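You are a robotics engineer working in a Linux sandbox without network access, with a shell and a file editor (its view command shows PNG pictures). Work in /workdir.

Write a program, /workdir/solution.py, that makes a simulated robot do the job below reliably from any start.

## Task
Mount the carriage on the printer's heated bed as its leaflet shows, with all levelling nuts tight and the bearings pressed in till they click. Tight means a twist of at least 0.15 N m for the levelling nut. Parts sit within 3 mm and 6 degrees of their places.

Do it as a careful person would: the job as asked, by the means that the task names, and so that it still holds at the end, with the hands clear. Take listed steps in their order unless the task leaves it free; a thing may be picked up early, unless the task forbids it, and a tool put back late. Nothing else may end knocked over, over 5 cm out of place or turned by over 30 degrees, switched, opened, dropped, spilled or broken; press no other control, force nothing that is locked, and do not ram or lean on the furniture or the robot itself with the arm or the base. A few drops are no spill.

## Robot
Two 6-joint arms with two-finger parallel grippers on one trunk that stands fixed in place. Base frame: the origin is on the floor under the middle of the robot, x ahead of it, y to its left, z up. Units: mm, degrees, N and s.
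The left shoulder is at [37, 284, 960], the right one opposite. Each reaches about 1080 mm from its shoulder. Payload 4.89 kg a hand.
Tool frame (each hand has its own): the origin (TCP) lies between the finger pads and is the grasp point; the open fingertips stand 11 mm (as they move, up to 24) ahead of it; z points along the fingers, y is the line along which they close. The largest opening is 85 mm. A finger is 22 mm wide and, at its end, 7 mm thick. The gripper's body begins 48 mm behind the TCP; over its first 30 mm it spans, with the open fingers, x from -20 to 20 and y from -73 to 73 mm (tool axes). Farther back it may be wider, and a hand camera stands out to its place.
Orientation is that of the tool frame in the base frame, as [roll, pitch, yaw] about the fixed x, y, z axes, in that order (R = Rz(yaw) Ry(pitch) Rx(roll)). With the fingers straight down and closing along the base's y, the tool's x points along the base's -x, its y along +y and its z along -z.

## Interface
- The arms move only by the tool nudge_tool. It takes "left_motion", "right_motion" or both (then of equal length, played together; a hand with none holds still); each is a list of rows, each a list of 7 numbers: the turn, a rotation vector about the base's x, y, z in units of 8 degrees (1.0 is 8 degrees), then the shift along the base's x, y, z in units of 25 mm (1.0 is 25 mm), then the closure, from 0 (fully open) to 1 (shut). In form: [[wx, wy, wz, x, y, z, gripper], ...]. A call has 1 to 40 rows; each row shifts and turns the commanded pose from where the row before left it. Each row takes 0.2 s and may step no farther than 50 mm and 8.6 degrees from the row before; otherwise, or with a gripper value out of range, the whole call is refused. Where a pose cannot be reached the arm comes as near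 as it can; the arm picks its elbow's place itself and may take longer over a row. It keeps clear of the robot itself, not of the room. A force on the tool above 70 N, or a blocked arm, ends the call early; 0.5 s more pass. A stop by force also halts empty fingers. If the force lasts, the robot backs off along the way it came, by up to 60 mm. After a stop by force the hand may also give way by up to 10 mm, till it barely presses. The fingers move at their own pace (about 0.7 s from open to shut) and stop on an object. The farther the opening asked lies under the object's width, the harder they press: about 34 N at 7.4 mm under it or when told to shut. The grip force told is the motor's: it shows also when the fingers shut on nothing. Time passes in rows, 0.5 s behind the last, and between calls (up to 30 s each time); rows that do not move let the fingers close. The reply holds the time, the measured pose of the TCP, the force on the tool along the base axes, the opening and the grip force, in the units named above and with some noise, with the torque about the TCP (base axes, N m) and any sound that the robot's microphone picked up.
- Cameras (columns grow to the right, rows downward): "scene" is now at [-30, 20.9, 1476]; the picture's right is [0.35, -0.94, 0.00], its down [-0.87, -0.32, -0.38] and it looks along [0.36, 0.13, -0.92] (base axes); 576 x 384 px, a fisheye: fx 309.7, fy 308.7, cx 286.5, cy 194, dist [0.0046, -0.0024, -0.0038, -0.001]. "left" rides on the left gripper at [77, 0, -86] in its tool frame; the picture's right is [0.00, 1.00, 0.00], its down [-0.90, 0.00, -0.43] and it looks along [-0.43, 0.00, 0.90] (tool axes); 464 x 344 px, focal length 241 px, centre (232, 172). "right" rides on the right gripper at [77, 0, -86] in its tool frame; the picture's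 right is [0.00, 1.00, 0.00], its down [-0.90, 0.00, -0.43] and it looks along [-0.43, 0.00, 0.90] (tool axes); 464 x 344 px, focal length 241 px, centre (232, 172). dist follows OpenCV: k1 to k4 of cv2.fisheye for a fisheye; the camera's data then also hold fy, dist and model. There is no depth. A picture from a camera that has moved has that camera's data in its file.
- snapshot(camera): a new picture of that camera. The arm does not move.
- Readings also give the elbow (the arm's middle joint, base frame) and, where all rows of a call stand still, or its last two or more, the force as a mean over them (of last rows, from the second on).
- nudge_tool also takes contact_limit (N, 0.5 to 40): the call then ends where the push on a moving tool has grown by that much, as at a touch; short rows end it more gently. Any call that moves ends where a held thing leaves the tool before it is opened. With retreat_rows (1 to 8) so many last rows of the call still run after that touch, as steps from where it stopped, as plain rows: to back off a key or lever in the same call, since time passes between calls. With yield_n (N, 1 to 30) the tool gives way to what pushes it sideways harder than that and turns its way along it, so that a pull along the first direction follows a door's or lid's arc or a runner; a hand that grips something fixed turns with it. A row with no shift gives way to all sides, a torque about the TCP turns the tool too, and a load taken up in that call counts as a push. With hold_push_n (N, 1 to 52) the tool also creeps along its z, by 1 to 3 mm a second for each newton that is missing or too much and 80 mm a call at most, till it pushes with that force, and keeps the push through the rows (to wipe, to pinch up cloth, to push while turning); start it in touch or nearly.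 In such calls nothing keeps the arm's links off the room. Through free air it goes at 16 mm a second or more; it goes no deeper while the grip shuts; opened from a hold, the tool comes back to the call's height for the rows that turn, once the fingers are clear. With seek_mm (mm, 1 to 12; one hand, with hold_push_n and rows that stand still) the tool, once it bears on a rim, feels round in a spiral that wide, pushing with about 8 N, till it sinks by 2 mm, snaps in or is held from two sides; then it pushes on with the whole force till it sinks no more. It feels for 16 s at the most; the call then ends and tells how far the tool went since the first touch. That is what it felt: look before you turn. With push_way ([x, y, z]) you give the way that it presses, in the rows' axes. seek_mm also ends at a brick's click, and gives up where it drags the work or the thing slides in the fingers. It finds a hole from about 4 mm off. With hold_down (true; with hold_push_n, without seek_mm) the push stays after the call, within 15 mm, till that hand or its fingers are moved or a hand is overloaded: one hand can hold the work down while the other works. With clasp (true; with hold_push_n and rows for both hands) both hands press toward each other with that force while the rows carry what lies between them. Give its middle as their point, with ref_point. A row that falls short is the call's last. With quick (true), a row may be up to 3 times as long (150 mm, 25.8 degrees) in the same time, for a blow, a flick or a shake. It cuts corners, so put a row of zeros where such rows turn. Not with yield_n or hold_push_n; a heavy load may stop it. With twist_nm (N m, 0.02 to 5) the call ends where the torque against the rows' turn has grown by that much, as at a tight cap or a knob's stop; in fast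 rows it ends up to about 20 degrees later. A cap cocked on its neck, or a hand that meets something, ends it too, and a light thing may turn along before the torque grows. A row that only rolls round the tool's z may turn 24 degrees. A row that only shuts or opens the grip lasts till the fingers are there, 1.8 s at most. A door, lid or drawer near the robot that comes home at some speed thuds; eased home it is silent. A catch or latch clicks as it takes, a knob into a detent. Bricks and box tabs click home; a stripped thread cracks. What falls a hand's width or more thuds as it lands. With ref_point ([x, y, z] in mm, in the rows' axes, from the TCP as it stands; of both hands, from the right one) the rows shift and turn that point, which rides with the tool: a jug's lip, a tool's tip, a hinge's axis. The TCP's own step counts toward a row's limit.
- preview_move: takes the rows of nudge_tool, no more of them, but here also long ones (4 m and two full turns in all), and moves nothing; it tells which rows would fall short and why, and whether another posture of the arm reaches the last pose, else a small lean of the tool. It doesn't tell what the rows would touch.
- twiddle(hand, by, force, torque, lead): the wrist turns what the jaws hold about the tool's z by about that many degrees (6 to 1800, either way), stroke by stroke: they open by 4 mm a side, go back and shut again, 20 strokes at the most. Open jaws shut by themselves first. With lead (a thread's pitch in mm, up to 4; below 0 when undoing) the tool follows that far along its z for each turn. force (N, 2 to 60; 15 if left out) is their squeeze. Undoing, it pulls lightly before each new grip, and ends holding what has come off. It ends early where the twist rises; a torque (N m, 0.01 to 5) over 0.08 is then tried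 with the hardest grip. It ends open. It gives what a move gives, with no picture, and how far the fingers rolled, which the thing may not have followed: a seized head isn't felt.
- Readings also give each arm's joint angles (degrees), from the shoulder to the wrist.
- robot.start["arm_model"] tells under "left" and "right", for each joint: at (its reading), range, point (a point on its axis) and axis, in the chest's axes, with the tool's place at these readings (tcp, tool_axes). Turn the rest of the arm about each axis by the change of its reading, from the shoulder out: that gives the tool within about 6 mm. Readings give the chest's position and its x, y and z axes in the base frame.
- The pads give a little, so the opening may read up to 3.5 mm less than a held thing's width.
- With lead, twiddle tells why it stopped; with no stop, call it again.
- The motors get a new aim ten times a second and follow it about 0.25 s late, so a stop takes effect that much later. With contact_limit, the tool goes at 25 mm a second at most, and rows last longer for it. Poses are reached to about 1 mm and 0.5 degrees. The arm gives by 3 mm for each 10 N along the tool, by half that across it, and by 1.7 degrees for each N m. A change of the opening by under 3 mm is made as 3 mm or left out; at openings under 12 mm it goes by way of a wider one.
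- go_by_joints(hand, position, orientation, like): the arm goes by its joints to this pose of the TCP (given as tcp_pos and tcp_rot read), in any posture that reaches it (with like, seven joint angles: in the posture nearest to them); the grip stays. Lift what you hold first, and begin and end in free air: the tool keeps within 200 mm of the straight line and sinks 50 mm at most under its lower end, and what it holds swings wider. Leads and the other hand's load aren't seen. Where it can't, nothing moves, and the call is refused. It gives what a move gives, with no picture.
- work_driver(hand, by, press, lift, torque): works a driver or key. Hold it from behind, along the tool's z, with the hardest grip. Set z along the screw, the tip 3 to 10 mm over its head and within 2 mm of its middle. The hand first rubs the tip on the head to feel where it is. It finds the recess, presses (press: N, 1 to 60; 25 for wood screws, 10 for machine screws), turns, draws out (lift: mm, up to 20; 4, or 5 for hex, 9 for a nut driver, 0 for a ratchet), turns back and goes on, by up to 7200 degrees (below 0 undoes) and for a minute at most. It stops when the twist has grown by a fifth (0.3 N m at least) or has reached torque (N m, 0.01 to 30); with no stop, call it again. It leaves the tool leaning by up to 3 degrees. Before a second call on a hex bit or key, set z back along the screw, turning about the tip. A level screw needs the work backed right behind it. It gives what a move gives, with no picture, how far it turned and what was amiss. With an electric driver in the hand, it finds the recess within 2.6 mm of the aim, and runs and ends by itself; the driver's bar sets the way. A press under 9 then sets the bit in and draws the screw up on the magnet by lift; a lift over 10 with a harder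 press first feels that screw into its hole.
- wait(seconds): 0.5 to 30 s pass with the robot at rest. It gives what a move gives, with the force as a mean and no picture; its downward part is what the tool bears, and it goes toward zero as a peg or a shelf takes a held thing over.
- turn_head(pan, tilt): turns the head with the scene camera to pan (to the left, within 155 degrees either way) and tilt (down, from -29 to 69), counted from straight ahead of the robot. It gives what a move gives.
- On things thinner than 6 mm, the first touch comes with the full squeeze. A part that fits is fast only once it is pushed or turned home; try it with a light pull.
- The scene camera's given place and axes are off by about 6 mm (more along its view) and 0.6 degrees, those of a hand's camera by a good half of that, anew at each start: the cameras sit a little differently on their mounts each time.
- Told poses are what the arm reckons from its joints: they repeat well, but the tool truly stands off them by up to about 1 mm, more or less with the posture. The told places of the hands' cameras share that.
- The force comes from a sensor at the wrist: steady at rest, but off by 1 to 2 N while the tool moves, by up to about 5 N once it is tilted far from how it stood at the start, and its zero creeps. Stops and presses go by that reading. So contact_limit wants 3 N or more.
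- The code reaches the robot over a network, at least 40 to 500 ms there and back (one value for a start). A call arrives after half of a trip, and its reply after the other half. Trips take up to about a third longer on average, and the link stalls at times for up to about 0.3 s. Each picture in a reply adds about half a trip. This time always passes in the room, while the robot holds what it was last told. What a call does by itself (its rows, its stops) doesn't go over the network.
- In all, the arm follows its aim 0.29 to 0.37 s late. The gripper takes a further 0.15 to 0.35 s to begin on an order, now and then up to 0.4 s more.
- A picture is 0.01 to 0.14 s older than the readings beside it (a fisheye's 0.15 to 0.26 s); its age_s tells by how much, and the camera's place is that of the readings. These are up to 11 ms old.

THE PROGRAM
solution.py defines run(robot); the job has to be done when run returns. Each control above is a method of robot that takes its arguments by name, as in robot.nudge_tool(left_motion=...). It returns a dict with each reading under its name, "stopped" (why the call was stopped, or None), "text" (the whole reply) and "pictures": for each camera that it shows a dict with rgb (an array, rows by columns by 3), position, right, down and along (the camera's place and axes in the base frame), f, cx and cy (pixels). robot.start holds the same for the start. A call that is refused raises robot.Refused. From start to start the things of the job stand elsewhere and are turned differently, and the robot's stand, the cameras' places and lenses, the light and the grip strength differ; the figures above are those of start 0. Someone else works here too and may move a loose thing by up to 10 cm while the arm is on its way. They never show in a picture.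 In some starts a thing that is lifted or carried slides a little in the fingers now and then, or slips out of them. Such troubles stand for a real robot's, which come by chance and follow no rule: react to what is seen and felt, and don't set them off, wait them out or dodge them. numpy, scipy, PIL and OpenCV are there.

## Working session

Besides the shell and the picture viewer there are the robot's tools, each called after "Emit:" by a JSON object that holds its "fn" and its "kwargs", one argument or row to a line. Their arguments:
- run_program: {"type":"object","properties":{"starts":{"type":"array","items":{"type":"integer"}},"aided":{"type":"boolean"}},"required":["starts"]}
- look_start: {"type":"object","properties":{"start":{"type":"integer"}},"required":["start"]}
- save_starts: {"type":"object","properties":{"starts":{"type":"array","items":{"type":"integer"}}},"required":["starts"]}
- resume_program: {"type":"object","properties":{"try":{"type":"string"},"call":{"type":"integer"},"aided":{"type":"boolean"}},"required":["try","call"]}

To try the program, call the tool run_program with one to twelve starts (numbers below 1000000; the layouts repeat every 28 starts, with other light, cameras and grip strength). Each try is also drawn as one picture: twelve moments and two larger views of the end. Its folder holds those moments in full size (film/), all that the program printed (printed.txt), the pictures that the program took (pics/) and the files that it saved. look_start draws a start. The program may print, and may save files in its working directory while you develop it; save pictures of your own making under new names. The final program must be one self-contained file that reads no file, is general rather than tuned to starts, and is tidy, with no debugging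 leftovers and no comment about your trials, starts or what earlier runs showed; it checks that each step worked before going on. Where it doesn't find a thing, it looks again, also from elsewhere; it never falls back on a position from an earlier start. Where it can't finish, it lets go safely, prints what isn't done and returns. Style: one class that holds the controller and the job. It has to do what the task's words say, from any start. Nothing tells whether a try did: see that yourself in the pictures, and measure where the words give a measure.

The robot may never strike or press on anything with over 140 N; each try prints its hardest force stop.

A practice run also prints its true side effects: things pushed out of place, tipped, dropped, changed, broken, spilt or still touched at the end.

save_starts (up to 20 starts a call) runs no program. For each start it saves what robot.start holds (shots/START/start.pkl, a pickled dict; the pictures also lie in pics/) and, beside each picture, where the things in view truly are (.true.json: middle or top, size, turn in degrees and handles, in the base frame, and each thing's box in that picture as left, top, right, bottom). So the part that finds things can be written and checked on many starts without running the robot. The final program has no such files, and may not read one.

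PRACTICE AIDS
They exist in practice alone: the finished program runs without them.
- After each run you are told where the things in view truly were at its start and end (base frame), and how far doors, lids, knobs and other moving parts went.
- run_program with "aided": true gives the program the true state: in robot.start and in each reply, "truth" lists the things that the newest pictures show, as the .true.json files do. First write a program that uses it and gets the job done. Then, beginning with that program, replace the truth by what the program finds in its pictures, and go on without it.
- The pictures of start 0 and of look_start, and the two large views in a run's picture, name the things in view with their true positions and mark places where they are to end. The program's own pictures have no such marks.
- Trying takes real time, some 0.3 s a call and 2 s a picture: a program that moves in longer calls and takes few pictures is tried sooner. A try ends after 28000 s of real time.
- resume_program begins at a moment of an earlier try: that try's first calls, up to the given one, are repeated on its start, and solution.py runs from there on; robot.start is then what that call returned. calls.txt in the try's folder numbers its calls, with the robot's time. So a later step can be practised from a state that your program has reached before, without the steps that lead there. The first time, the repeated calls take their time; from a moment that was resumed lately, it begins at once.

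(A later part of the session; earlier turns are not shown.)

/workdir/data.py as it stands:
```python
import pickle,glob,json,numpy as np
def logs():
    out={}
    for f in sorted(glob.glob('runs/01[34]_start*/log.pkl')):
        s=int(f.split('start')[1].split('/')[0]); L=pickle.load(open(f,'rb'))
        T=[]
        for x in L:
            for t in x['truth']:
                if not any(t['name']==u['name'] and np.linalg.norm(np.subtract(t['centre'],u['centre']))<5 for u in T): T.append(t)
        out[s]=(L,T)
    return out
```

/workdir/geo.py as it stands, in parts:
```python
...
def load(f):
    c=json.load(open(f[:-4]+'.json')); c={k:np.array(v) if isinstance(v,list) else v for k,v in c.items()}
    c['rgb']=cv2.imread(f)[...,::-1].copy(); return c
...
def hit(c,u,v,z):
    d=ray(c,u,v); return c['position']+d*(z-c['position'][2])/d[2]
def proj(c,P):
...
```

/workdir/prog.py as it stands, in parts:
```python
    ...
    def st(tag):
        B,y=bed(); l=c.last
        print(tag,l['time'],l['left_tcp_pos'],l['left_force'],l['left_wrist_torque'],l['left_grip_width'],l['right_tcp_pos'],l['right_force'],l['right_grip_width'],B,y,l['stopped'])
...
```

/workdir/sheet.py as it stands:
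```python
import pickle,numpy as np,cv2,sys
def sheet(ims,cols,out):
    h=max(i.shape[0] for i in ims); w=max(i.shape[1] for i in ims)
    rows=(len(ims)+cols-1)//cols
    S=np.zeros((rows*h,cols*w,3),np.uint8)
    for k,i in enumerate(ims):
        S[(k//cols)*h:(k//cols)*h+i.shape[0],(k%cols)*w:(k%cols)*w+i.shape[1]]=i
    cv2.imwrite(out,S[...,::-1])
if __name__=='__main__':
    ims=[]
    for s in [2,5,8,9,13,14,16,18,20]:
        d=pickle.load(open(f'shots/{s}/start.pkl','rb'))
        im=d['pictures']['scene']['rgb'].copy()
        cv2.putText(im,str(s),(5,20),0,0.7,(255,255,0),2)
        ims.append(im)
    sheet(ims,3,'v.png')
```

View /workdir/v.png

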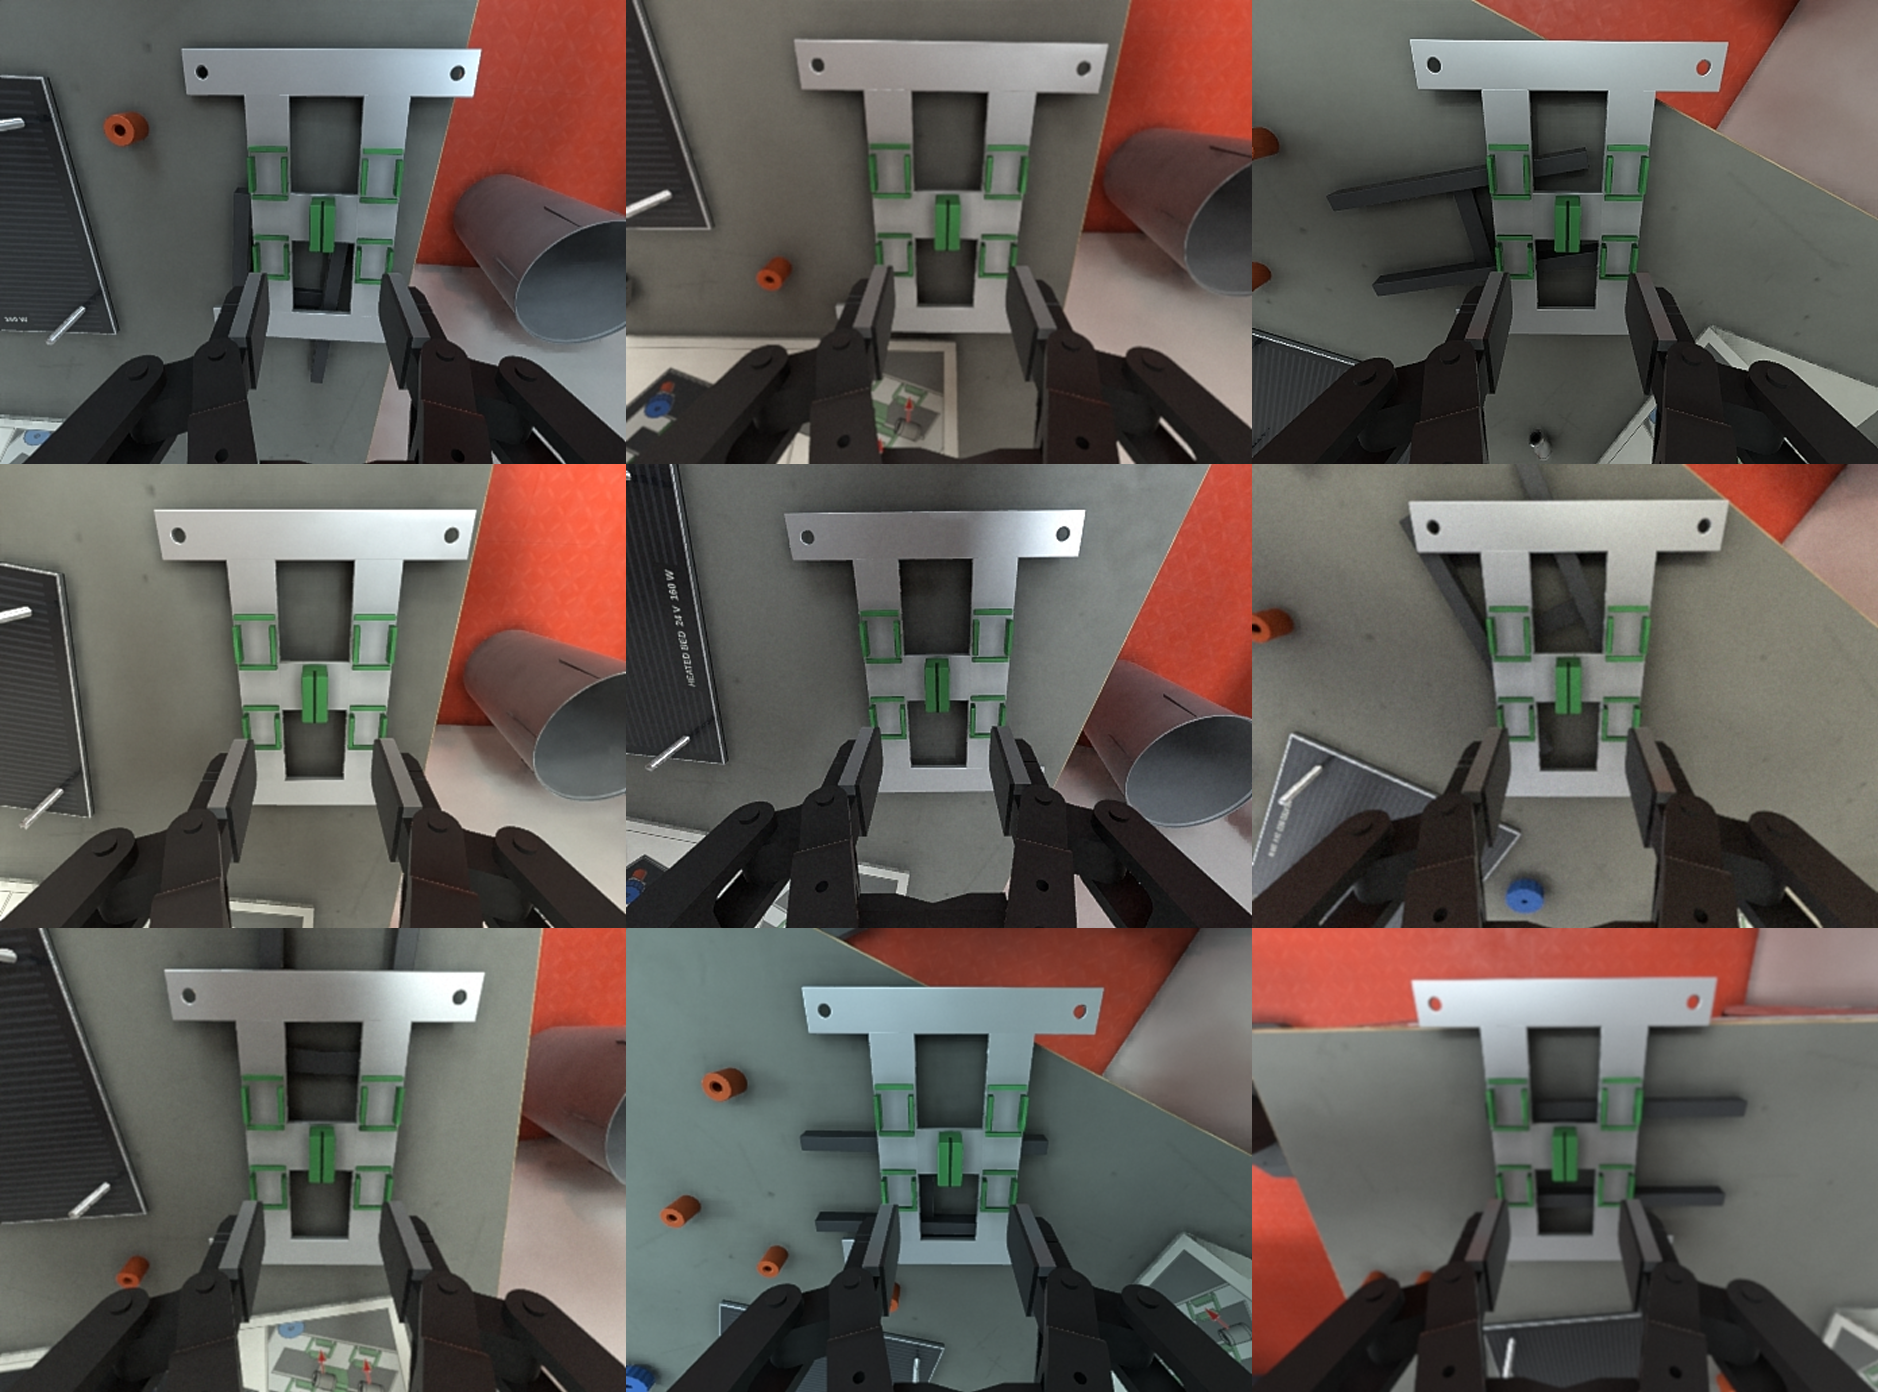

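View /workdir/v1.png

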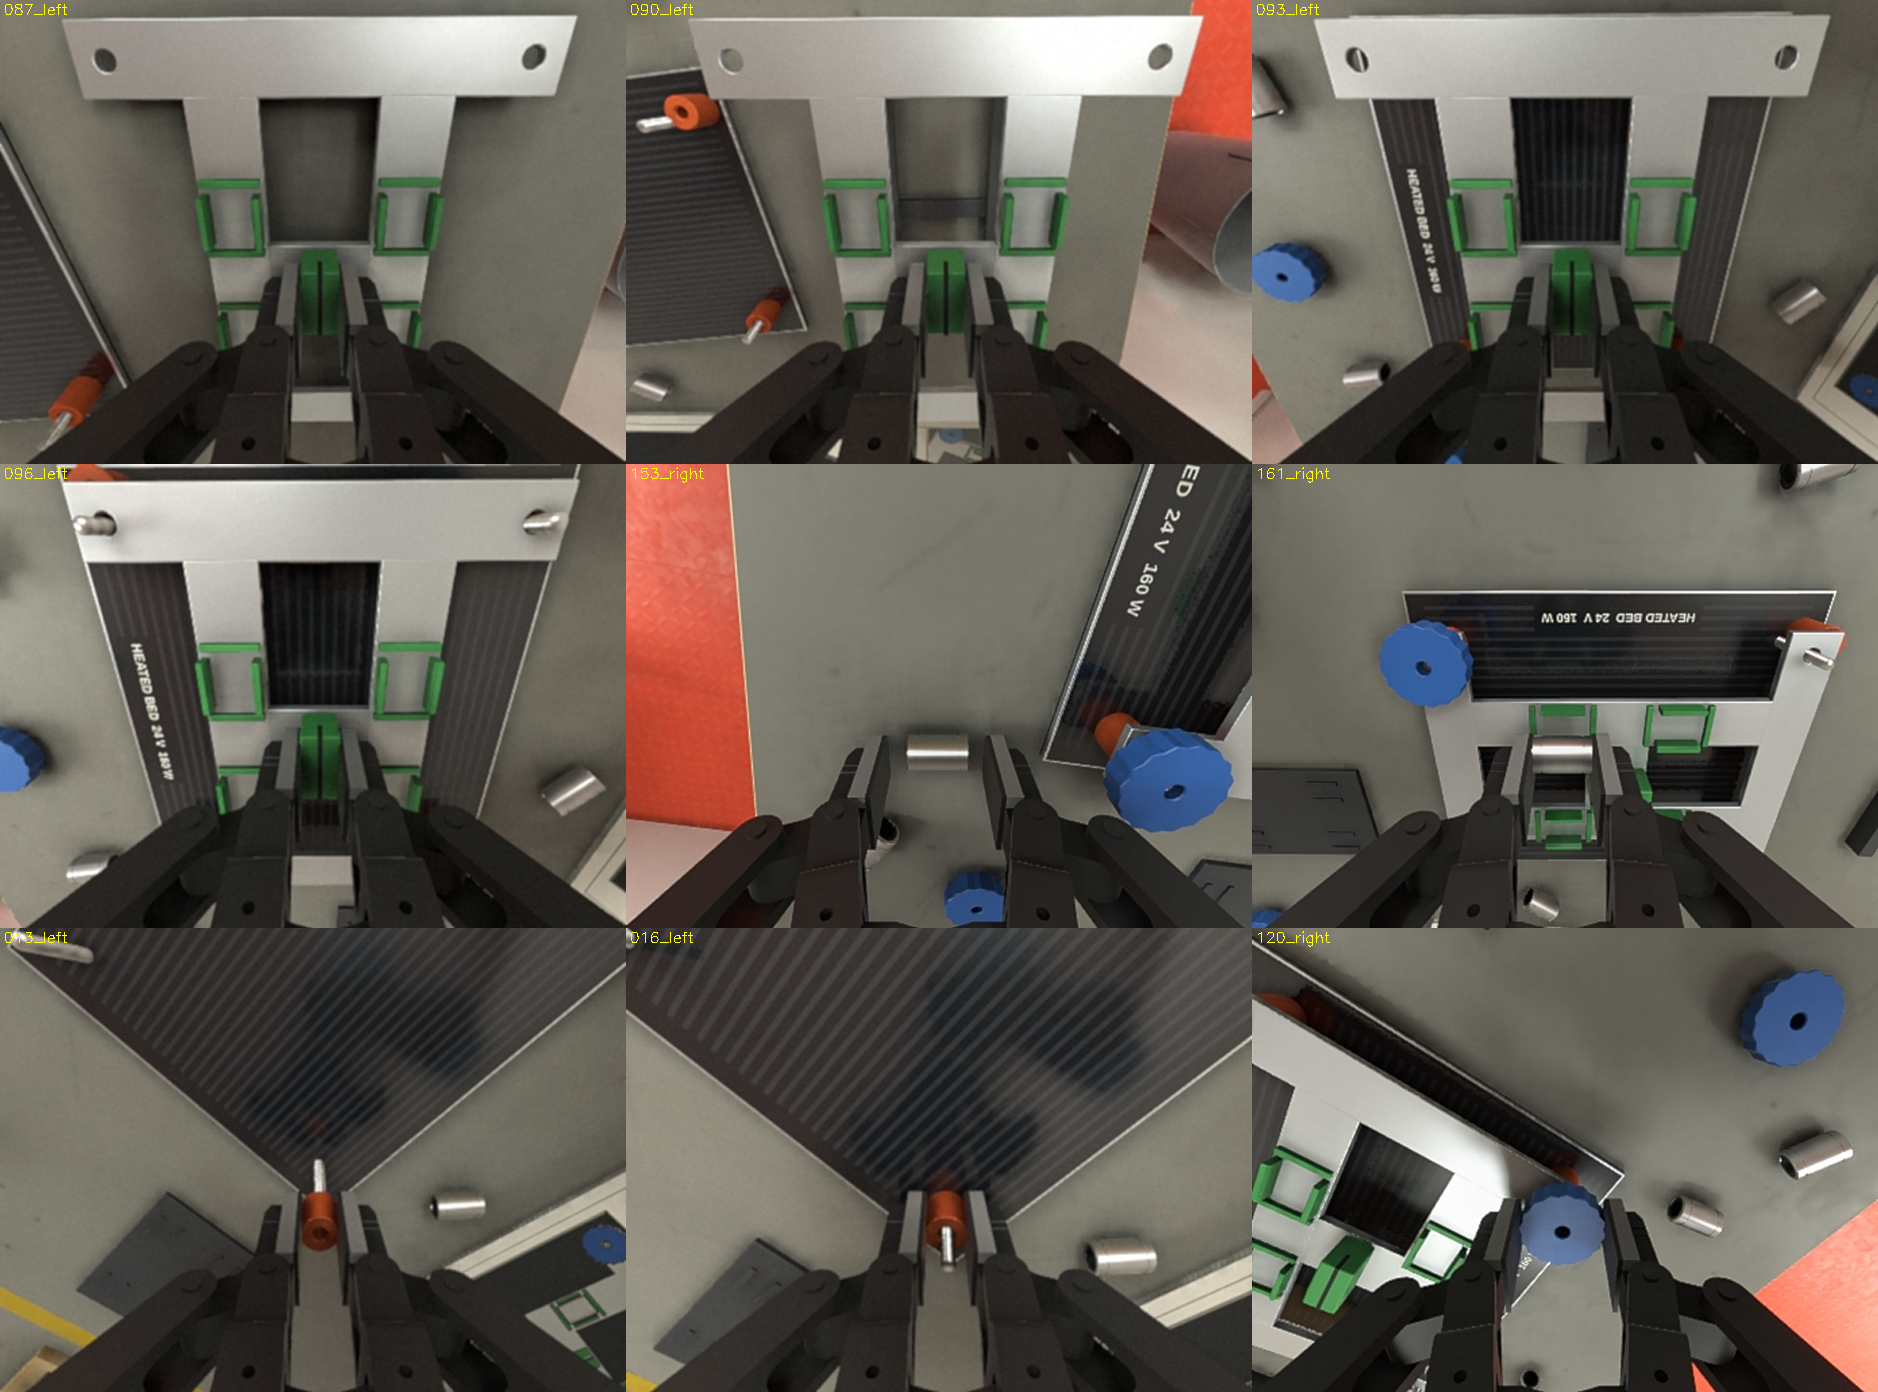

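```bash
mkdir -p /workdir/src && cd /workdir && cat > src/a_head.py <<'E'
"""Mounts the carriage on a printer's heated bed: spacers, carriage, levelling nuts, bearings."""
from itertools import product
from types import SimpleNamespace

import cv2
import numpy as np
from scipy.spatial.transform import Rotation

# Lengths are in mm, angles in degrees, poses are 4 x 4 matrices in the base frame.
HANDS = ("left", "right")
SIDE = {"left": 1, "right": -1}
UP = np.array([0.0, 0.0, 1.0])
DOWN = np.diag([-1.0, 1.0, -1.0, 1.0])
BENCH_HEIGHT = 740.0

# The bed's origin is the middle of its top face, the carriage's the middle of its plate's top face.
CORNERS = np.array([(1, 1, 0), (-1, 1, 0), (-1, -1, 0), (1, -1, 0)], float)
BED_HALF = np.array([100.0, 90.0, 0.0])
BED_THICKNESS = 5.0
BED_RIM = 1.0
SCREWS = CORNERS * (80, 65, 0)
SCREW_HEIGHT = 34.0
CLIPS = CORNERS * (27, 32, 0)
PLATE_ON_REST = 16.0
PLATE_ON_BED = 22.0
PLATE_BOXES = (((69, -76), (91, 76)), ((-91, -76), (-69, 76)), ((-69, -44), (69, 44)))

# A small part's origin is the middle of the cylinder that it shows; `middle` is its height at rest.
KINDS = {
    "spacer": SimpleNamespace(radius=8.0, length=18.0, middle=9.0, width=16.0, channel="red"),
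    "nut": SimpleNamespace(radius=16.6, length=10.0, middle=9.0, width=34.0, channel="blue"),
    "bearing": SimpleNamespace(radius=7.5, length=24.0, middle=7.5, width=24.0, channel="grey"),
}

# The map of the bench: a grid in the base frame.
CELL = 2.0
GRID = np.stack(np.meshgrid(np.arange(150, 1300, CELL), np.arange(-700, 700, CELL), indexing="ij"), -1)


def pose(position=(0, 0, 0), yaw=0.0, lean=(0, 0)):
    """A pose turned by yaw about the vertical and then leant by a level rotation vector."""
    matrix = np.eye(4)
    turn = Rotation.from_rotvec([*lean, 0], degrees=True) * Rotation.from_euler("z", yaw, degrees=True)
    matrix[:3, :3] = turn.as_matrix()
    matrix[:3, 3] = position
    return matrix


def split(matrix):
    """The position, yaw and lean from which pose() makes this matrix."""
    axis = np.cross(UP, matrix[:3, 2])
    lean = axis / max(np.linalg.norm(axis), 1e-9) * np.degrees(np.arccos(np.clip(matrix[2, 2], -1, 1)))
    level = pose(lean=-lean[:2]) @ matrix
    return matrix[:3, 3].copy(), np.degrees(np.arctan2(level[1, 0], level[0, 0])), lean[:2]


def carry(matrix, points):
    return np.asarray(points, float) @ matrix[:3, :3].T + matrix[:3, 3]


def wrap(angle, period=360.0):
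    return (angle + period / 2) % period - period / 2


def gap(a, b):
    """The level distance between points."""
    return np.linalg.norm(np.asarray(a)[..., :2] - np.asarray(b)[..., :2], axis=-1)


def box(low, high):
    return np.array(list(product(*zip(low, high))), float)


def polygon_edge(corners, step=5.0):
    """Samples of a level polygon's edge as pairs of points, with the brighter side on their left."""
    samples = []
    for a, b in zip(corners, np.roll(corners, -1, 0)):
        length = np.linalg.norm(b - a)
        way = (b - a) / length
        samples += [(a + t * way, a + (t + 0.1) * way) for t in np.linspace(3, length - 3, int(length / step))]
    return np.array(samples, float)


def circle_edge(centre, radius, count=16):
    angles = np.linspace(0, 2 * np.pi, count, endpoint=False)[:, None] + [0, 0.01]
    return centre + radius * np.stack([np.cos(angles), np.sin(angles), 0 * angles], -1)


def cylinder_edge(centre, axis, radius, length, eye, arc=12, side=6):
    """Samples of a cylinder's silhouette as seen from the eye, with the cylinder on their left."""
    along = (eye - centre) @ axis
    axis = axis if along >= 0 else -axis
    near = eye - centre - abs(along) * axis
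    distance = max(np.linalg.norm(near), 1e-6)
    near /= distance
    limb = np.arccos(min(radius / distance, 1.0))
    far_cap = abs(along) > length / 2
    ticks = (np.arange(arc) + 0.5)[:, None] / arc + [0, 0.002]
    steps = (np.arange(side) + 0.5)[:, None] / side + [0, 0.002]
    pieces = [(limb * (2 * ticks - 1), 0 * ticks - 0.5), (0 * steps + limb, steps - 0.5),
              (limb + ticks * (2 * np.pi - 2 * limb if far_cap else -2 * limb), 0 * ticks + 0.5),
              (0 * steps - limb, 0.5 - steps)]
    angle, height = (np.concatenate(column)[..., None] for column in zip(*pieces))
    return centre + radius * (np.cos(angle) * near + np.sin(angle) * np.cross(axis, near)) + length * height * axis


def flat(points):
    return np.array([(x, y, 0) for x, y in points], float)


BED_EDGE = polygon_edge((CORNERS * (BED_HALF - BED_RIM))[::-1])
HALF_PLATE = [(69, -44), (69, -76), (91, -76), (91, 76), (69, 76), (69, 44)]
PLATE_EDGE = np.concatenate(
    [polygon_edge(np.concatenate([flat(HALF_PLATE), -flat(HALF_PLATE)]))]
    + [polygon_edge(sign * flat([(15, -20), (15, 20), (69, 20), (69, -20)])) for sign in (1, -1)]
    + [circle_edge(screw, 3.0, 10)[:, ::-1] for screw in SCREWS])


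def fingertip(opening):
    """How far the fingertips stand ahead of the TCP."""
    return np.sqrt(57.15 ** 2 - (opening / 2 - 5.4) ** 2) - 32.5


E
cat > src/c_vision.py <<'E'
    # ------------------------------------------------------------------ pictures

    def make_view(self, hand, picture, opening):
        """A picture with its colour channels, the tool's pose and a mask of what the fingers hide."""
        rgb = cv2.GaussianBlur(picture["rgb"].astype(np.float32), (0, 0), 0.6)
        red, green, blue = cv2.split(rgb)
        view = SimpleNamespace(
            hand=hand, rgb=rgb, grey=rgb.mean(2), red=red - green, blue=blue - red, f=picture["f"],
            centre=np.array([picture["cx"], picture["cy"]]), clear=np.ones(rgb.shape[:2], np.uint8),
            tool=self.told_camera(picture) @ np.linalg.inv(self.told_mount[hand]))
        half, tip = opening / 2, fingertip(opening)
        for sign in (1, -1):
            for low, high in (((-13, half - 2, -25), (13, half + 12, tip + 2)),
                              ((-16, half + 4, -60), (16, half + 24, tip - 22)),
                              ((-21, half - 8, -60), (21, half + 42, tip - 42))):
                self.hide(view, carry(view.tool, box(low, high) * (1, sign, 1)))
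        self.hide(view, carry(view.tool, box((-22, -60, -70), (22, 60, -42))))
        return view

    @staticmethod
    def told_camera(picture):
        camera = pose(picture["position"])
        axes = np.array([picture["right"], picture["down"], picture["along"]], float).T
        camera[:3, :3] = Rotation.from_matrix(axes).as_matrix()
        return camera

    def camera(self, view):
        return view.tool @ self.mount[view.hand]

    def project(self, view, points):
        local = carry(np.linalg.inv(self.camera(view)), points)
        return view.centre + view.f * local[..., :2] / np.maximum(local[..., 2:], 1.0)

    def cast(self, view, pixel, height):
        """Where the ray through a pixel meets a level plane."""
        camera = self.camera(view)
        ray = camera[:3, :3] @ [*((pixel - view.centre) / view.f), 1.0]
        return camera[:3, 3] + ray * (height - camera[2, 3]) / min(ray[2], -0.05)

    def hide(self, view, points):
        hull = cv2.convexHull(np.round(self.project(view, points)).astype(np.int32))
        cv2.fillConvexPoly(view.clear, hull, 0)

    @staticmethod
    def sample(image, pixels, outside=0.0):
        grid = pixels.astype(np.float32).reshape(len(pixels), -1, 2)
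        values = cv2.remap(image, grid, None, cv2.INTER_LINEAR, borderValue=(outside,) * 3)
        return values.reshape(pixels.shape[:-1] + image.shape[2:])

    def from_above(self, views, feature, height):
        """A feature of the pictures laid onto the map, and where the map is seen at all."""
        points = np.dstack([GRID, np.full(GRID.shape[:2], height)])
        total, weights = 0.0, 0.0
        for view in views:
            pixels = self.project(view, points)
            distance = np.linalg.norm(points - self.camera(view)[:3, 3], axis=2)
            weight = self.sample(view.clear, pixels) * (300 / distance) ** 4 * (distance < 900)
            total = total + weight * self.sample(feature(view).astype(np.float32), pixels)
            weights = weights + weight
        return (total / np.maximum(weights, 1e-9)).astype(np.float32), weights > 0

    # ------------------------------------------------------------------ fitting outlines to edges

    def find_edges(self, view, samples, channel, reach, signed, masked):
        """For each sample of an outline: its normal in the picture, the edge's place on it, its weight."""
        pixels = self.project(view, samples)
        way = pixels[:, 1] - pixels[:, 0]
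        normal = way[:, ::-1] * (1, -1) / np.maximum(np.linalg.norm(way, axis=1, keepdims=True), 1e-9)
        offsets = np.arange(-reach - 1, reach + 1.1, 0.5)
        line = pixels[:, :1] + offsets[:, None] * normal[:, None]
        clear = view.clear if masked else np.ones_like(view.clear)
        seen = self.sample(clear, line[:, [0, len(offsets) // 2, -1]]).all(1)
        profile = self.sample(getattr(view, channel), line)
        slope = profile[:, 2:] - profile[:, :-2]
        slope = slope if signed else abs(slope)
        best = 1 + np.argmax(slope[:, 1:-1] * (1 - 0.4 * (offsets[2:-2] / reach) ** 2), 1)
        before, peak, after = (slope[np.arange(len(best)), best + k] for k in (-1, 0, 1))
        shift = offsets[best + 1] + np.clip(0.25 * (after - before) / np.maximum(2 * peak - before - after, 1e-6), -0.5, 0.5)
        weight = seen * np.clip((peak - 3) / 6, 0, 1)
        return normal, (normal * pixels[:, 0]).sum(1) + shift, weight, seen

    def fit(self, views, outline, spread, channel="grey", reaches=(8, 4, 2, 2), signed=True, masked=True):
        """Finds the numbers, near zero by `spread`, at which outline(numbers, view) lies on edges.

        Returns them with the share of the visible samples that lie on an edge and the count of those.
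        """
        spread = np.array(spread, float)
        numbers = np.zeros(len(spread))
        for reach in reaches:
            found = [self.find_edges(view, outline(numbers, view), channel, reach, signed, masked) for view in views]
            normal, place, weight, seen = (np.concatenate(column) for column in zip(*found))

            def miss(values):
                pixels = [self.project(view, outline(values, view)[:, 0]) for view in views]
                return (normal * np.concatenate(pixels)).sum(1) - place

            residual = miss(numbers)
            slopes = np.stack([(miss(numbers + step) - residual) / 0.01 for step in 0.01 * np.eye(len(spread))], 1)
            change = np.zeros(len(spread))
            for scale in np.geomspace(reach, reach / 4, 6):
                trust = weight / (1 + ((residual + slopes @ change) / scale) ** 2) ** 2
                change = -np.linalg.solve((slopes.T * trust) @ slopes + np.diag(spread ** -2),
                                          (slopes.T * trust) @ residual + numbers / spread ** 2)
            numbers = numbers + change
        hits = ((abs(residual + slopes @ change) < 1.0) * weight).sum()
        return numbers, hits / max(seen.sum(), 1), hits

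    def fit_pose(self, views, edge, guess, spread, **options):
        """Fits a thing's pose; `spread` is for x, y, z, yaw and the two leans, with 0 for what is known."""
        position, yaw, lean = split(guess)
        free = np.flatnonzero(spread)

        def moved(numbers):
            change = np.zeros(6)
            change[free] = numbers
            return pose(position + change[:3], yaw + change[3], lean + change[4:])

        numbers, share, hits = self.fit(views, lambda numbers, view: edge(moved(numbers), view),
                                        np.array(spread)[free], **options)
        return moved(numbers), share, hits

    def bed_edge(self, bed, view):
        eye = self.camera(view)[:3, 3]
        screws = [cylinder_edge(middle, UP, 2.0, 28.0, eye, arc=0, side=6) for middle in carry(bed, SCREWS + 16 * UP)]
        return np.concatenate([carry(bed, BED_EDGE), *screws])

    @staticmethod
    def plate_edge(carriage, view):
        return carry(carriage, PLATE_EDGE)

    def part_edge(self, kind):
        shape = KINDS[kind]
        axis = 1 if kind == "bearing" else 2
        return lambda part, view: cylinder_edge(part[:3, 3], part[:3, axis], shape.radius, shape.length,
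                                                self.camera(view)[:3, 3])

    # ------------------------------------------------------------------ finding the bed and the carriage

    @staticmethod
    def match(layers, size):
        """The best places of a symmetric pattern on the map; layers are pairs of a map and a stencil."""
        local = np.stack(np.mgrid[-size:size + 1:2 * CELL, -size:size + 1:2 * CELL], -1)
        maps = [cv2.GaussianBlur(layer, (0, 0), 1.0)[::2, ::2] for layer, _ in layers]
        found = []
        for yaw in range(0, 180, 4):
            x, y = abs(local @ pose(yaw=yaw)[:2, :2]).transpose(2, 0, 1)
            score = sum(cv2.filter2D(layer, -1, stencil(x, y).astype(np.float32), borderType=cv2.BORDER_CONSTANT)
                        for layer, (_, stencil) in zip(maps, layers))
            i, j = np.unravel_index(score.argmax(), score.shape)
            found.append((score[i, j], GRID[2 * i, 2 * j], yaw))
        best = []
        for _, place, yaw in sorted(found, key=lambda entry: -entry[0]):
            if all(gap(place, other) > 30 or abs(wrap(yaw - turn, 180)) > 20 for other, turn in best):
                best.append((place, yaw))
        return best[:4]

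    @staticmethod
    def contrast(inside, outside):
        return inside / inside.sum() - (outside & ~inside) / (outside & ~inside).sum()

    @staticmethod
    def shade(view):
        """Brightness against the picture's usual one, with coloured things left out."""
        plain = view.rgb.max(2) < 1.5 * view.rgb.min(2) + 5
        usual = np.median(view.grey[plain & (view.clear > 0)])
        return np.clip(np.log((view.grey + 1) / usual), -0.6, 0.6) * plain

    def search_bed(self, views):
        height = self.table + BED_THICKNESS
        shade, _ = self.from_above(views, self.shade, height)
        places = self.match([(-shade, lambda x, y: self.contrast((x < 100) & (y < 90), (x < 120) & (y < 110)))], 164)
        fits = [self.fit_pose([view], self.bed_edge, pose([*place, height], yaw), (20, 20, 10, 5, 0, 0))
                for place, yaw in places for view in views]
        fits = [found for found in fits if found[1] > 0.65 and found[2] > 70]
        return max(fits, key=lambda found: found[1] * found[2])[0] if fits else None

    def search_carriage(self, views, height):
        def green(view):
            return view.rgb[..., 1] > 1.25 * view.rgb[..., [0, 2]].max(2) + 4

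        def plate(x, y):
            inside = (x < 91) & (y < 76) & ((x > 69) | ((y < 44) & ((y > 20) | (x < 15))))
            return self.contrast(inside, (x < 103) & (y < 88))

        def clips(x, y):
            return 2 * self.contrast((x > 12) & (x < 42) & (y > 20) & (y < 44) | (x < 14) & (y < 7), (x < 70) & (y < 70))

        layers = [(self.from_above(views, self.shade, height)[0], plate), (self.from_above(views, green, height + 4)[0], clips)]
        fits = [self.fit_pose([view], self.plate_edge, pose([*place, height], yaw), (20, 20, 5, 5, 2, 2))
                for place, yaw in self.match(layers, 140) for view in views]
        fits = [found for found in fits if found[1] > 0.55 and found[2] > 90]
        return max(fits, key=lambda found: found[1] * found[2])[0] if fits else None

    def fit_camera(self, hand, views):
        """Corrects a camera's place on its hand from views of the bed at different turns of the wrist."""
        position, yaw, _ = split(self.bed)

        def outline(numbers, view):
            correction = pose(numbers[:3])
            correction[:3, :3] = Rotation.from_rotvec(numbers[3:6], degrees=True).as_matrix()
            self.mount[hand] = self.told_mount[hand] @ correction
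            self.bed = pose(position + [*numbers[6:8], 0], yaw + numbers[8])
            return self.bed_edge(self.bed, view)

        numbers, share, _ = self.fit(views, outline, (4, 4, 4, 0.5, 0.5, 0.5, 20, 20, 5), reaches=(12, 8, 4, 2, 2))
        outline(numbers, views[0])
        self.numbers = numbers
        return share

E
cat > vt.py <<'E'
import sys,time,pickle
from data import logs
src=open('src/a_head.py').read()+'class Job:\n'+open('src/c_vision.py').read()
import os
if os.path.exists('src/d_parts.py'): src+=open('src/d_parts.py').read()
exec(src)
np.set_printoptions(precision=2,suppress=True,linewidth=170)
def mk(s):
    j=Job(); st=pickle.load(open(f'shots/{s%28}/start.pkl','rb'))
    j.told_mount={}
    for h in HANDS:
        T=pose(st[h+'_tcp_pos']); T[:3,:3]=Rotation.from_euler('xyz',st[h+'_tcp_rot'],degrees=True).as_matrix()
        j.told_mount[h]=np.linalg.inv(T)@j.told_camera(st['pictures'][h])
    j.mount=dict(j.told_mount); j.table=740.
    return j
def views(j,L,tags,hand=None):
    return [j.make_view(x['hand'],x['pic'],x['w']) for x in L if x['tag'] in tags and hand in(None,x['hand'])]
def draw(j,v,edges=(),sc=2):
    im=v.rgb.copy(); im[v.clear==0]*=np.array([1,1,2],np.float32); im[v.clear==0,2]+=30
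    im=cv2.resize(np.clip(im,0,255).astype(np.uint8),None,fx=sc,fy=sc,interpolation=cv2.INTER_CUBIC)
    for e in edges:
        for u in j.project(v,e[:,0]):
            cv2.circle(im,tuple(int(a) for a in np.clip((u+.5)*sc-.5,-1e4,1e4).round()),1,(255,255,0),-1)
    return im
E
cat > t4.py <<'E'
from vt import *
from sheet import sheet
D=logs(); ims=[]
for s,(L,T) in D.items():
    j=mk(s); t0=time.time()
    if s==41: print(j.told_mount)
    vs=views(j,L,'AB')
    b=[t for t in T if t['name']=='heated bed'][0]; c=[t for t in T if t['name']=='bed carriage'][0]
    bed=j.search_bed(vs); car=j.search_carriage(vs,756.)
    f=lambda m,t: None if m is None else (split(m)[0]-t['centre'],round(wrap(split(m)[1]-t['yaw'],180),1))
    print(s,f(bed,b),f(car,c),round(time.time()-t0,1))
    if bed is None: continue
    bed[2,3]=745
    for h in HANDS:
        j.bed=bed.copy(); cv=views(j,L,['cal'],h)
        sh=j.fit_camera(h,cv); print('    ',h,round(sh,2),j.numbers[:6],f(j.bed,b))
        if s in(41,42): ims+=[draw(j,v,[j.bed_edge(j.bed,v)],1) for v in cv]
sheet(ims,4,'v.png')
E
python t4.py
```

```text
{'left': array([[ -0.  ,  -0.9 ,  -0.43,  76.5 ],
       [  1.  ,  -0.  ,  -0.  ,  -0.6 ],
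       [  0.  ,  -0.43,   0.9 , -85.8 ],
       [  0.  ,   0.  ,   0.  ,   1.  ]]), 'right': array([[ -0.  ,  -0.9 ,  -0.43,  76.4 ],
       [  1.  ,  -0.  ,   0.  ,  -0.4 ],
       [ -0.  ,  -0.43,   0.9 , -86.  ],
       [  0.  ,   0.  ,   0.  ,   1.  ]])}
41 (array([ -3.06,   2.32, -23.  ]), np.float64(-0.4)) (array([-0.13,  3.65, -7.69]), np.float64(-0.7)) 1.1
     left 0.89 [-4.29 -1.44 -3.36 -0.28  0.08  0.14] (array([ -0.57,   0.48, -14.  ]), np.float64(-0.6))
     right 0.89 [-1.12  1.55 -4.58 -0.38  0.1   0.07] (array([ -1.29,   0.11, -14.  ]), np.float64(-0.3))
42 (array([ -1.16,   7.03, -20.31]), np.float64(0.1)) (array([-4.25,  6.78, -7.05]), np.float64(-0.5)) 1.1
     left 0.88 [-3.77  2.24 -3.76 -0.3  -0.27 -0.04] (array([  0.22,   1.47, -14.  ]), np.float64(-0.2))
     right 0.89 [-2.38  1.   -2.72 -0.2   0.07  0.1 ] (array([ -0.12,   1.13, -14.  ]), np.float64(0.1))
44 (array([ -0.31,   1.8 , -20.64]), np.float64(-0.2)) (array([-4.58,  1.99, -8.11]), np.float64(-0.2)) 1.0
     left 0.87 [-1.81  2.01 -2.92 -0.25 -0.22 -0.06] (array([ -0.76,  -0.32, -14.  ]), np.float64(-0.1))
     right 0.88 [-0.55  0.17  0.89 -0.37 -0.04 -0.02] (array([  0.  ,  -0.18, -14.  ]), np.float64(-0.3))
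48 (array([  1.8 ,   2.02, -18.71]), np.float64(0.3)) (array([-3.99,  3.49, -4.05]), np.float64(0.3)) 1.0
     left 0.88 [-2.37  2.29 -0.59  0.11 -0.21 -0.03] (array([ -0.56,  -0.6 , -14.  ]), np.float64(0.2))
     right 0.88 [-0.55 -0.18 -2.72 -0.    0.05  0.03] (array([ -0.1 ,  -0.44, -14.  ]), np.float64(0.2))
28 (array([  0.1 ,  -0.7 , -20.33]), np.float64(0.3)) (array([-0.75,  0.8 , -6.26]), np.float64(-0.6)) 1.0
     left 0.9 [-3.68  1.81 -4.69  0.06 -0.05  0.06] (array([  0.56,  -0.57, -14.  ]), np.float64(0.1))
     right 0.86 [ 2.25  1.04 -0.71 -0.24  0.26  0.07] (array([  0.66,  -0.22, -14.  ]), np.float64(0.4))
29 (array([ -2.73,  -0.05, -14.79]), np.float64(-0.0)) (array([-2.15,  0.86, -5.19]), np.float64(-0.5)) 1.0
     left 0.88 [-1.21 -0.19  1.53 -0.16 -0.    0.01] (array([  0.11,   0.16, -14.  ]), np.float64(-0.2))
     right 0.86 [ 0.34 -2.4   2.35 -0.08  0.13  0.05] (array([  0.5,  -1.2, -14. ]), np.float64(-0.0))
33 (array([  1.25,  -3.39, -13.38]), np.float64(0.1)) (array([-1.65, -1.34, -3.23]), np.float64(-0.1)) 1.0
     left 0.9 [-0.32 -0.39  2.13  0.11  0.23  0.14] (array([  0.06,  -0.3 , -14.  ]), np.float64(0.1))
     right 0.91 [-2.54  1.17 -1.73 -0.18 -0.03  0.01] (array([ -0.64,   0.34, -14.  ]), np.float64(-0.1))
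36 (array([ -2.19,   1.16, -21.75]), np.float64(0.1)) (array([-2.23,  1.25, -7.35]), np.float64(0.6)) 1.0
     left 0.9 [-0.35 -0.08 -1.55 -0.2  -0.1  -0.04] (array([ -0.45,  -0.72, -14.  ]), np.float64(0.1))
     right 0.9 [ 0.46  2.15 -1.36 -0.46  0.02 -0.  ] (array([  0.02,  -0.74, -14.  ]), np.float64(0.1))
37 (array([ -4.81,  -1.43, -18.84]), np.float64(0.1)) (array([ -8.44,   0.91, -10.71]), np.float64(0.0)) 1.0
     left 0.88 [-2.87  4.81 -0.48 -0.38  0.18  0.15] (array([  0.5 ,  -0.48, -14.  ]), np.float64(-0.1))
     right 0.88 [ 3.71 -2.21  4.21  0.02  0.05 -0.07] (array([  1.65,  -0.61, -14.  ]), np.float64(0.1))
46 (array([  0.02,   5.93, -20.79]), np.float64(-0.2)) (array([ -2.85,  -2.09, -11.8 ]), np.float64(0.7)) 1.0
     left 0.86 [ 1.98  2.25 -7.25 -0.26  0.09  0.01] (array([  1.13,   0.15, -14.  ]), np.float64(-0.0))
     right 0.83 [-2.33  3.61 -4.94 -0.11 -0.27 -0.08] (array([  0.18,  -1.32, -14.  ]), np.float64(-0.2))
47 (array([  0.08,  -2.12, -20.48]), np.float64(0.2)) (array([-5.72, -0.18, -4.52]), np.float64(0.2)) 1.0
     left 0.87 [-0.41  3.23  1.48 -0.18 -0.16 -0.06] (array([  0.08,  -1.34, -14.  ]), np.float64(0.1))
     right 0.9 [ 1.51 -2.18 -2.01 -0.33  0.28  0.11] (array([  0.34,  -0.41, -14.  ]), np.float64(0.3))
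50 (array([ -4.72,   2.06, -20.62]), np.float64(-0.5)) (array([-2.6,  5. , -3.5]), np.float64(-0.3)) 1.1
     left 0.89 [-2.97  0.16  0.7  -0.   -0.21 -0.02] (array([ -0.1 ,   0.38, -14.  ]), np.float64(-0.2))
     right 0.88 [-2.64  3.29  0.73 -0.46  0.11  0.12] (array([  0.23,  -0.48, -14.  ]), np.float64(-0.5))
51 (array([  6.1 ,   3.28, -24.21]), np.float64(-0.4)) (array([  3.35,   7.15, -10.19]), np.float64(-0.2)) 1.0
     left 0.9 [-4.92 -2.46 -7.72 -0.1  -0.25  0.01] (array([ -0.21,   0.01, -14.  ]), np.float64(-0.5))
     right 0.85 [ 0.29  3.82  0.67 -0.19  0.26  0.13] (array([ -0.31,  -0.4 , -14.  ]), np.float64(-0.5))
53 (array([  0.51,  -1.65, -16.71]), np.float64(-0.4)) (array([  1.28,   0.81, -16.62]), np.float64(-0.7)) 1.0
     left 0.9 [  2.58  -0.36 -10.93  -0.21  -0.25  -0.18] (array([ -0.05,   0.16, -14.  ]), np.float64(-0.7))
     right 0.89 [ 1.15 -2.24  0.84 -0.07  0.3   0.13] (array([ -0.65,  -0.14, -14.  ]), np.float64(-0.4))
54 (array([ -0.45,  -0.47, -12.63]), np.float64(0.2)) (array([  0.3 ,  -0.29, -10.11]), np.float64(0.3)) 1.0
     left 0.85 [ 0.88 -0.21 -7.29 -0.17 -0.08 -0.04] (array([  1.36,  -0.45, -14.  ]), np.float64(0.5))
     right 0.89 [ 0.15  0.46  5.52 -0.19  0.11  0.06] (array([  1.  ,  -0.04, -14.  ]), np.float64(0.2))
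55 (array([  4.24,  -0.79, -22.56]), np.float64(-0.2)) (array([-0.36, -1.51, -9.99]), np.float64(0.4)) 1.0
     left 0.91 [ 0.95  0.25 -6.83 -0.11 -0.01 -0.03] (array([  0.83,   0.75, -14.  ]), np.float64(-0.2))
     right 0.88 [ 3.27 -1.32 -0.78 -0.09 -0.02 -0.07] (array([  0.21,   0.92, -14.  ]), np.float64(-0.3))
```

View /workdir/v.png

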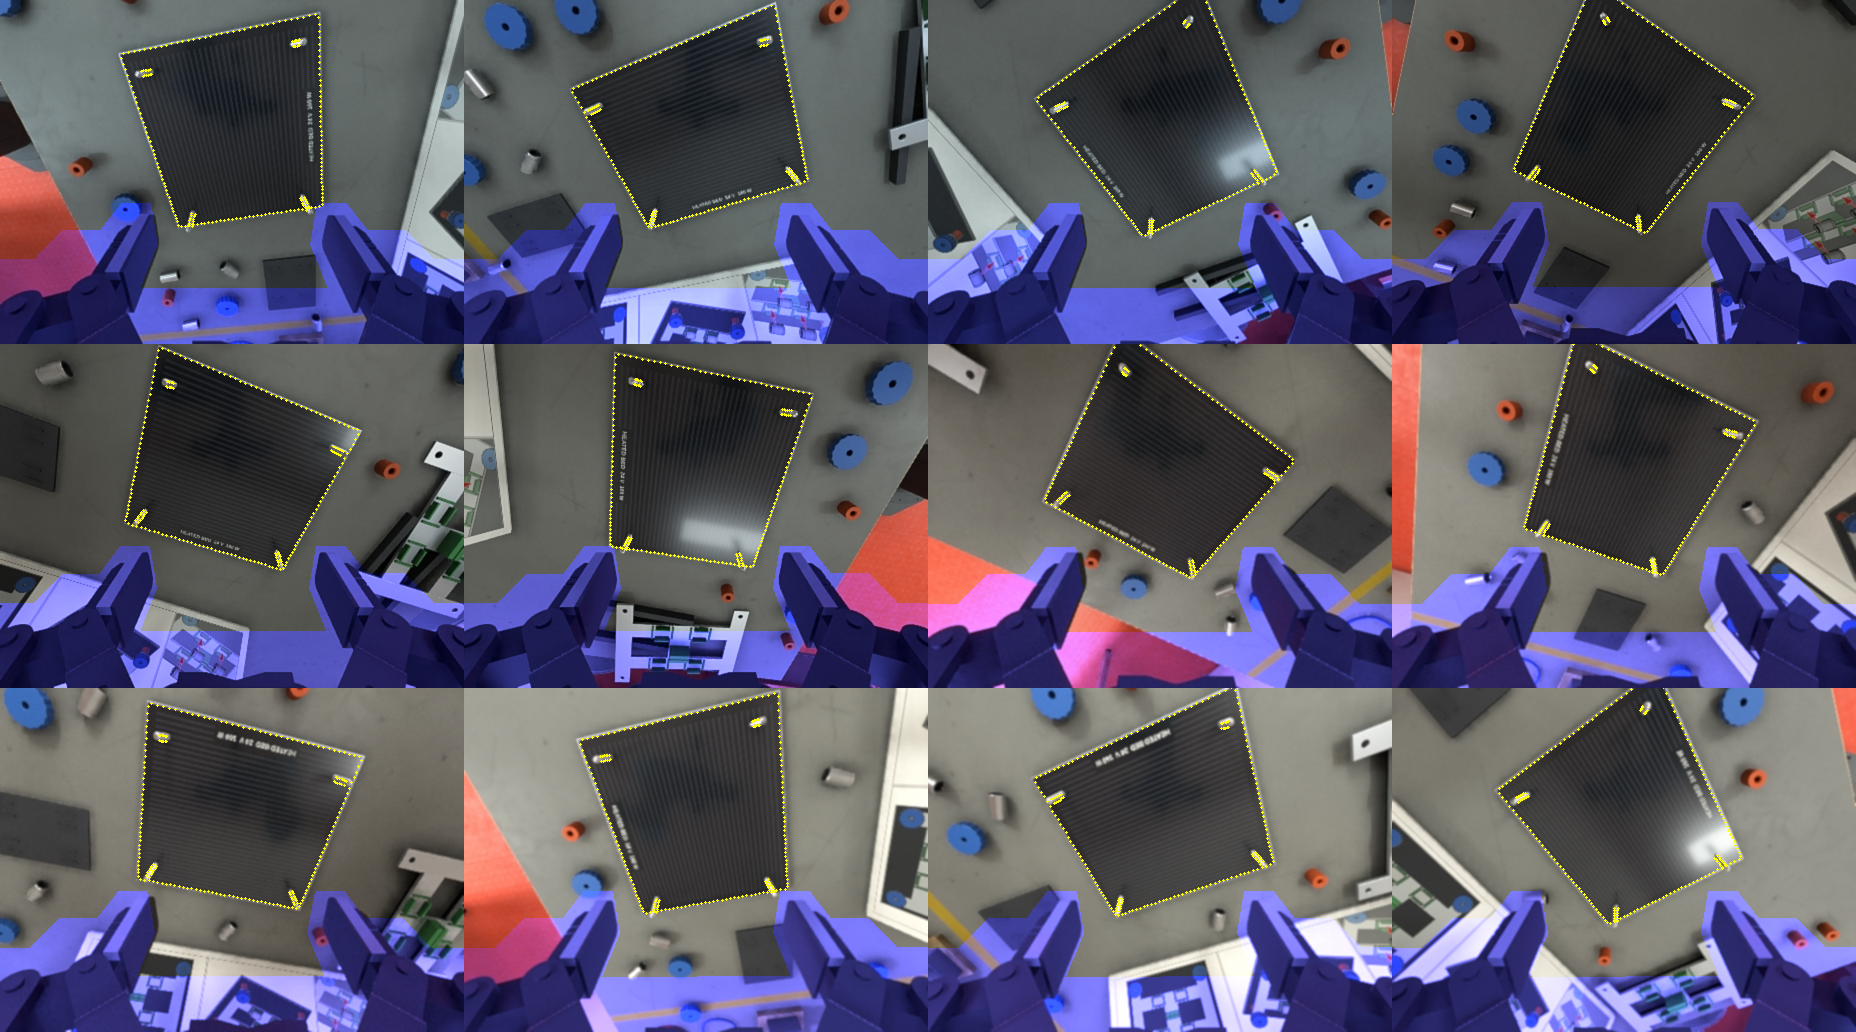

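```bash
cd /workdir && cat > t5.py <<'E'
from vt import *
import vt
D=logs()
for s in range(0,28,4):
    j=mk(s); print(s,[(j.told_mount[h][:3,3],Rotation.from_matrix(j.told_mount[h][:3,:3]).as_euler('xyz',degrees=True)) for h in HANDS])
out=[]
for s,(L,T) in D.items():
    j=mk(s)
    b=[t for t in T if t['name']=='heated bed'][0]
    for h in HANDS:
        j.bed=pose([*b['centre'][:2],745],b['yaw']); cv=views(j,L,['cal'],h)
        j.fit_camera(h,cv); m0=j.mount[h].copy(); position,yaw,_=split(j.bed); f0=cv[0].f
        def outline(n,v):
            c=pose(n[:3]); c[:3,:3]=Rotation.from_rotvec(n[3:6],degrees=True).as_matrix(); j.mount[h]=m0@c
            bed=pose(position+[*n[6:8],0],yaw+n[8]); v.f=f0*(1+n[10]/100)
            e=j.bed_edge(bed,v); k=len(BED_EDGE)
            w=(e[:k,1]-e[:k,0])*10; e[:k]+=(np.cross(UP,w)*-n[9])[:,None]
            w=e[k:,1]-e[k:,0]
            eye=j.camera(v)[:3,3]
            e[k:]=np.concatenate([cylinder_edge(m,UP,2+n[11],28.,eye,arc=0,side=6) for m in carry(bed,SCREWS+16*UP+CORNERS*[n[12],n[13],0])])
            return e
        n,sh,_=j.fit(cv,outline,(4,4,4,.5,.5,.5,20,20,5,2,1e-3,1,1e-3,1e-3),reaches=(2,2,2))
        n2,sh2,_=j.fit(cv,outline,(4,4,4,.5,.5,.5,20,20,5,2,2,1,1e-3,1e-3),reaches=(2,2,2))
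        out.append(np.r_[n[:6],n[9],n[11],sh,n2[9:12],sh2])
out=np.array(out); print(out.mean(0)); print(out.std(0))
E
python t5.py
```

```text
0 [(array([ 76.9,   0.6, -85.9]), array([-25.49,  -0.01,  89.91])), (array([ 77.  ,   0.22, -85.7 ]), array([-25.51,   0.03,  89.88]))]
4 [(array([ 77.2,  -0.1, -85.7]), array([-25.46,   0.01,  90.02])), (array([ 76.9,  -0.1, -86.2]), array([-25.44,   0.01,  90.04]))]
8 [(array([ 76.15,   0.2 , -85.93]), array([-25.48,   0.03,  90.03])), (array([ 76.5 ,   0.13, -85.9 ]), array([-25.49,   0.04,  90.04]))]
12 [(array([ 76.5 ,  -0.47, -85.7 ]), array([-25.5,   0. ,  90. ])), (array([ 76.5,  -0.2, -85.5]), array([-25.44,   0.03,  89.97]))]
16 [(array([ 77. ,   0.1, -85.9]), array([-25.48,   0.01,  89.99])), (array([ 77.2 ,   0.05, -85.9 ]), array([-25.51,  -0.06,  90.04]))]
20 [(array([ 76.4,  -0.8, -85.7]), array([-25.45,   0.01,  90.  ])), (array([ 76.6 ,  -0.48, -85.9 ]), array([-25.42,  -0.  ,  90.  ]))]
24 [(array([ 77.45,   0.33, -85.56]), array([-25.57,   0.03,  90.04])), (array([ 76.8 ,  -0.03, -85.9 ]), array([-25.54,   0.07,  89.97]))]
[-0.07 -0.53  1.8  -0.05  0.01  0.01  0.68  0.1   0.89  0.68 -0.03  0.1   0.89]
[0.27 0.24 0.7  0.05 0.05 0.03 0.25 0.23 0.02 0.26 0.2  0.23 0.02]
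```

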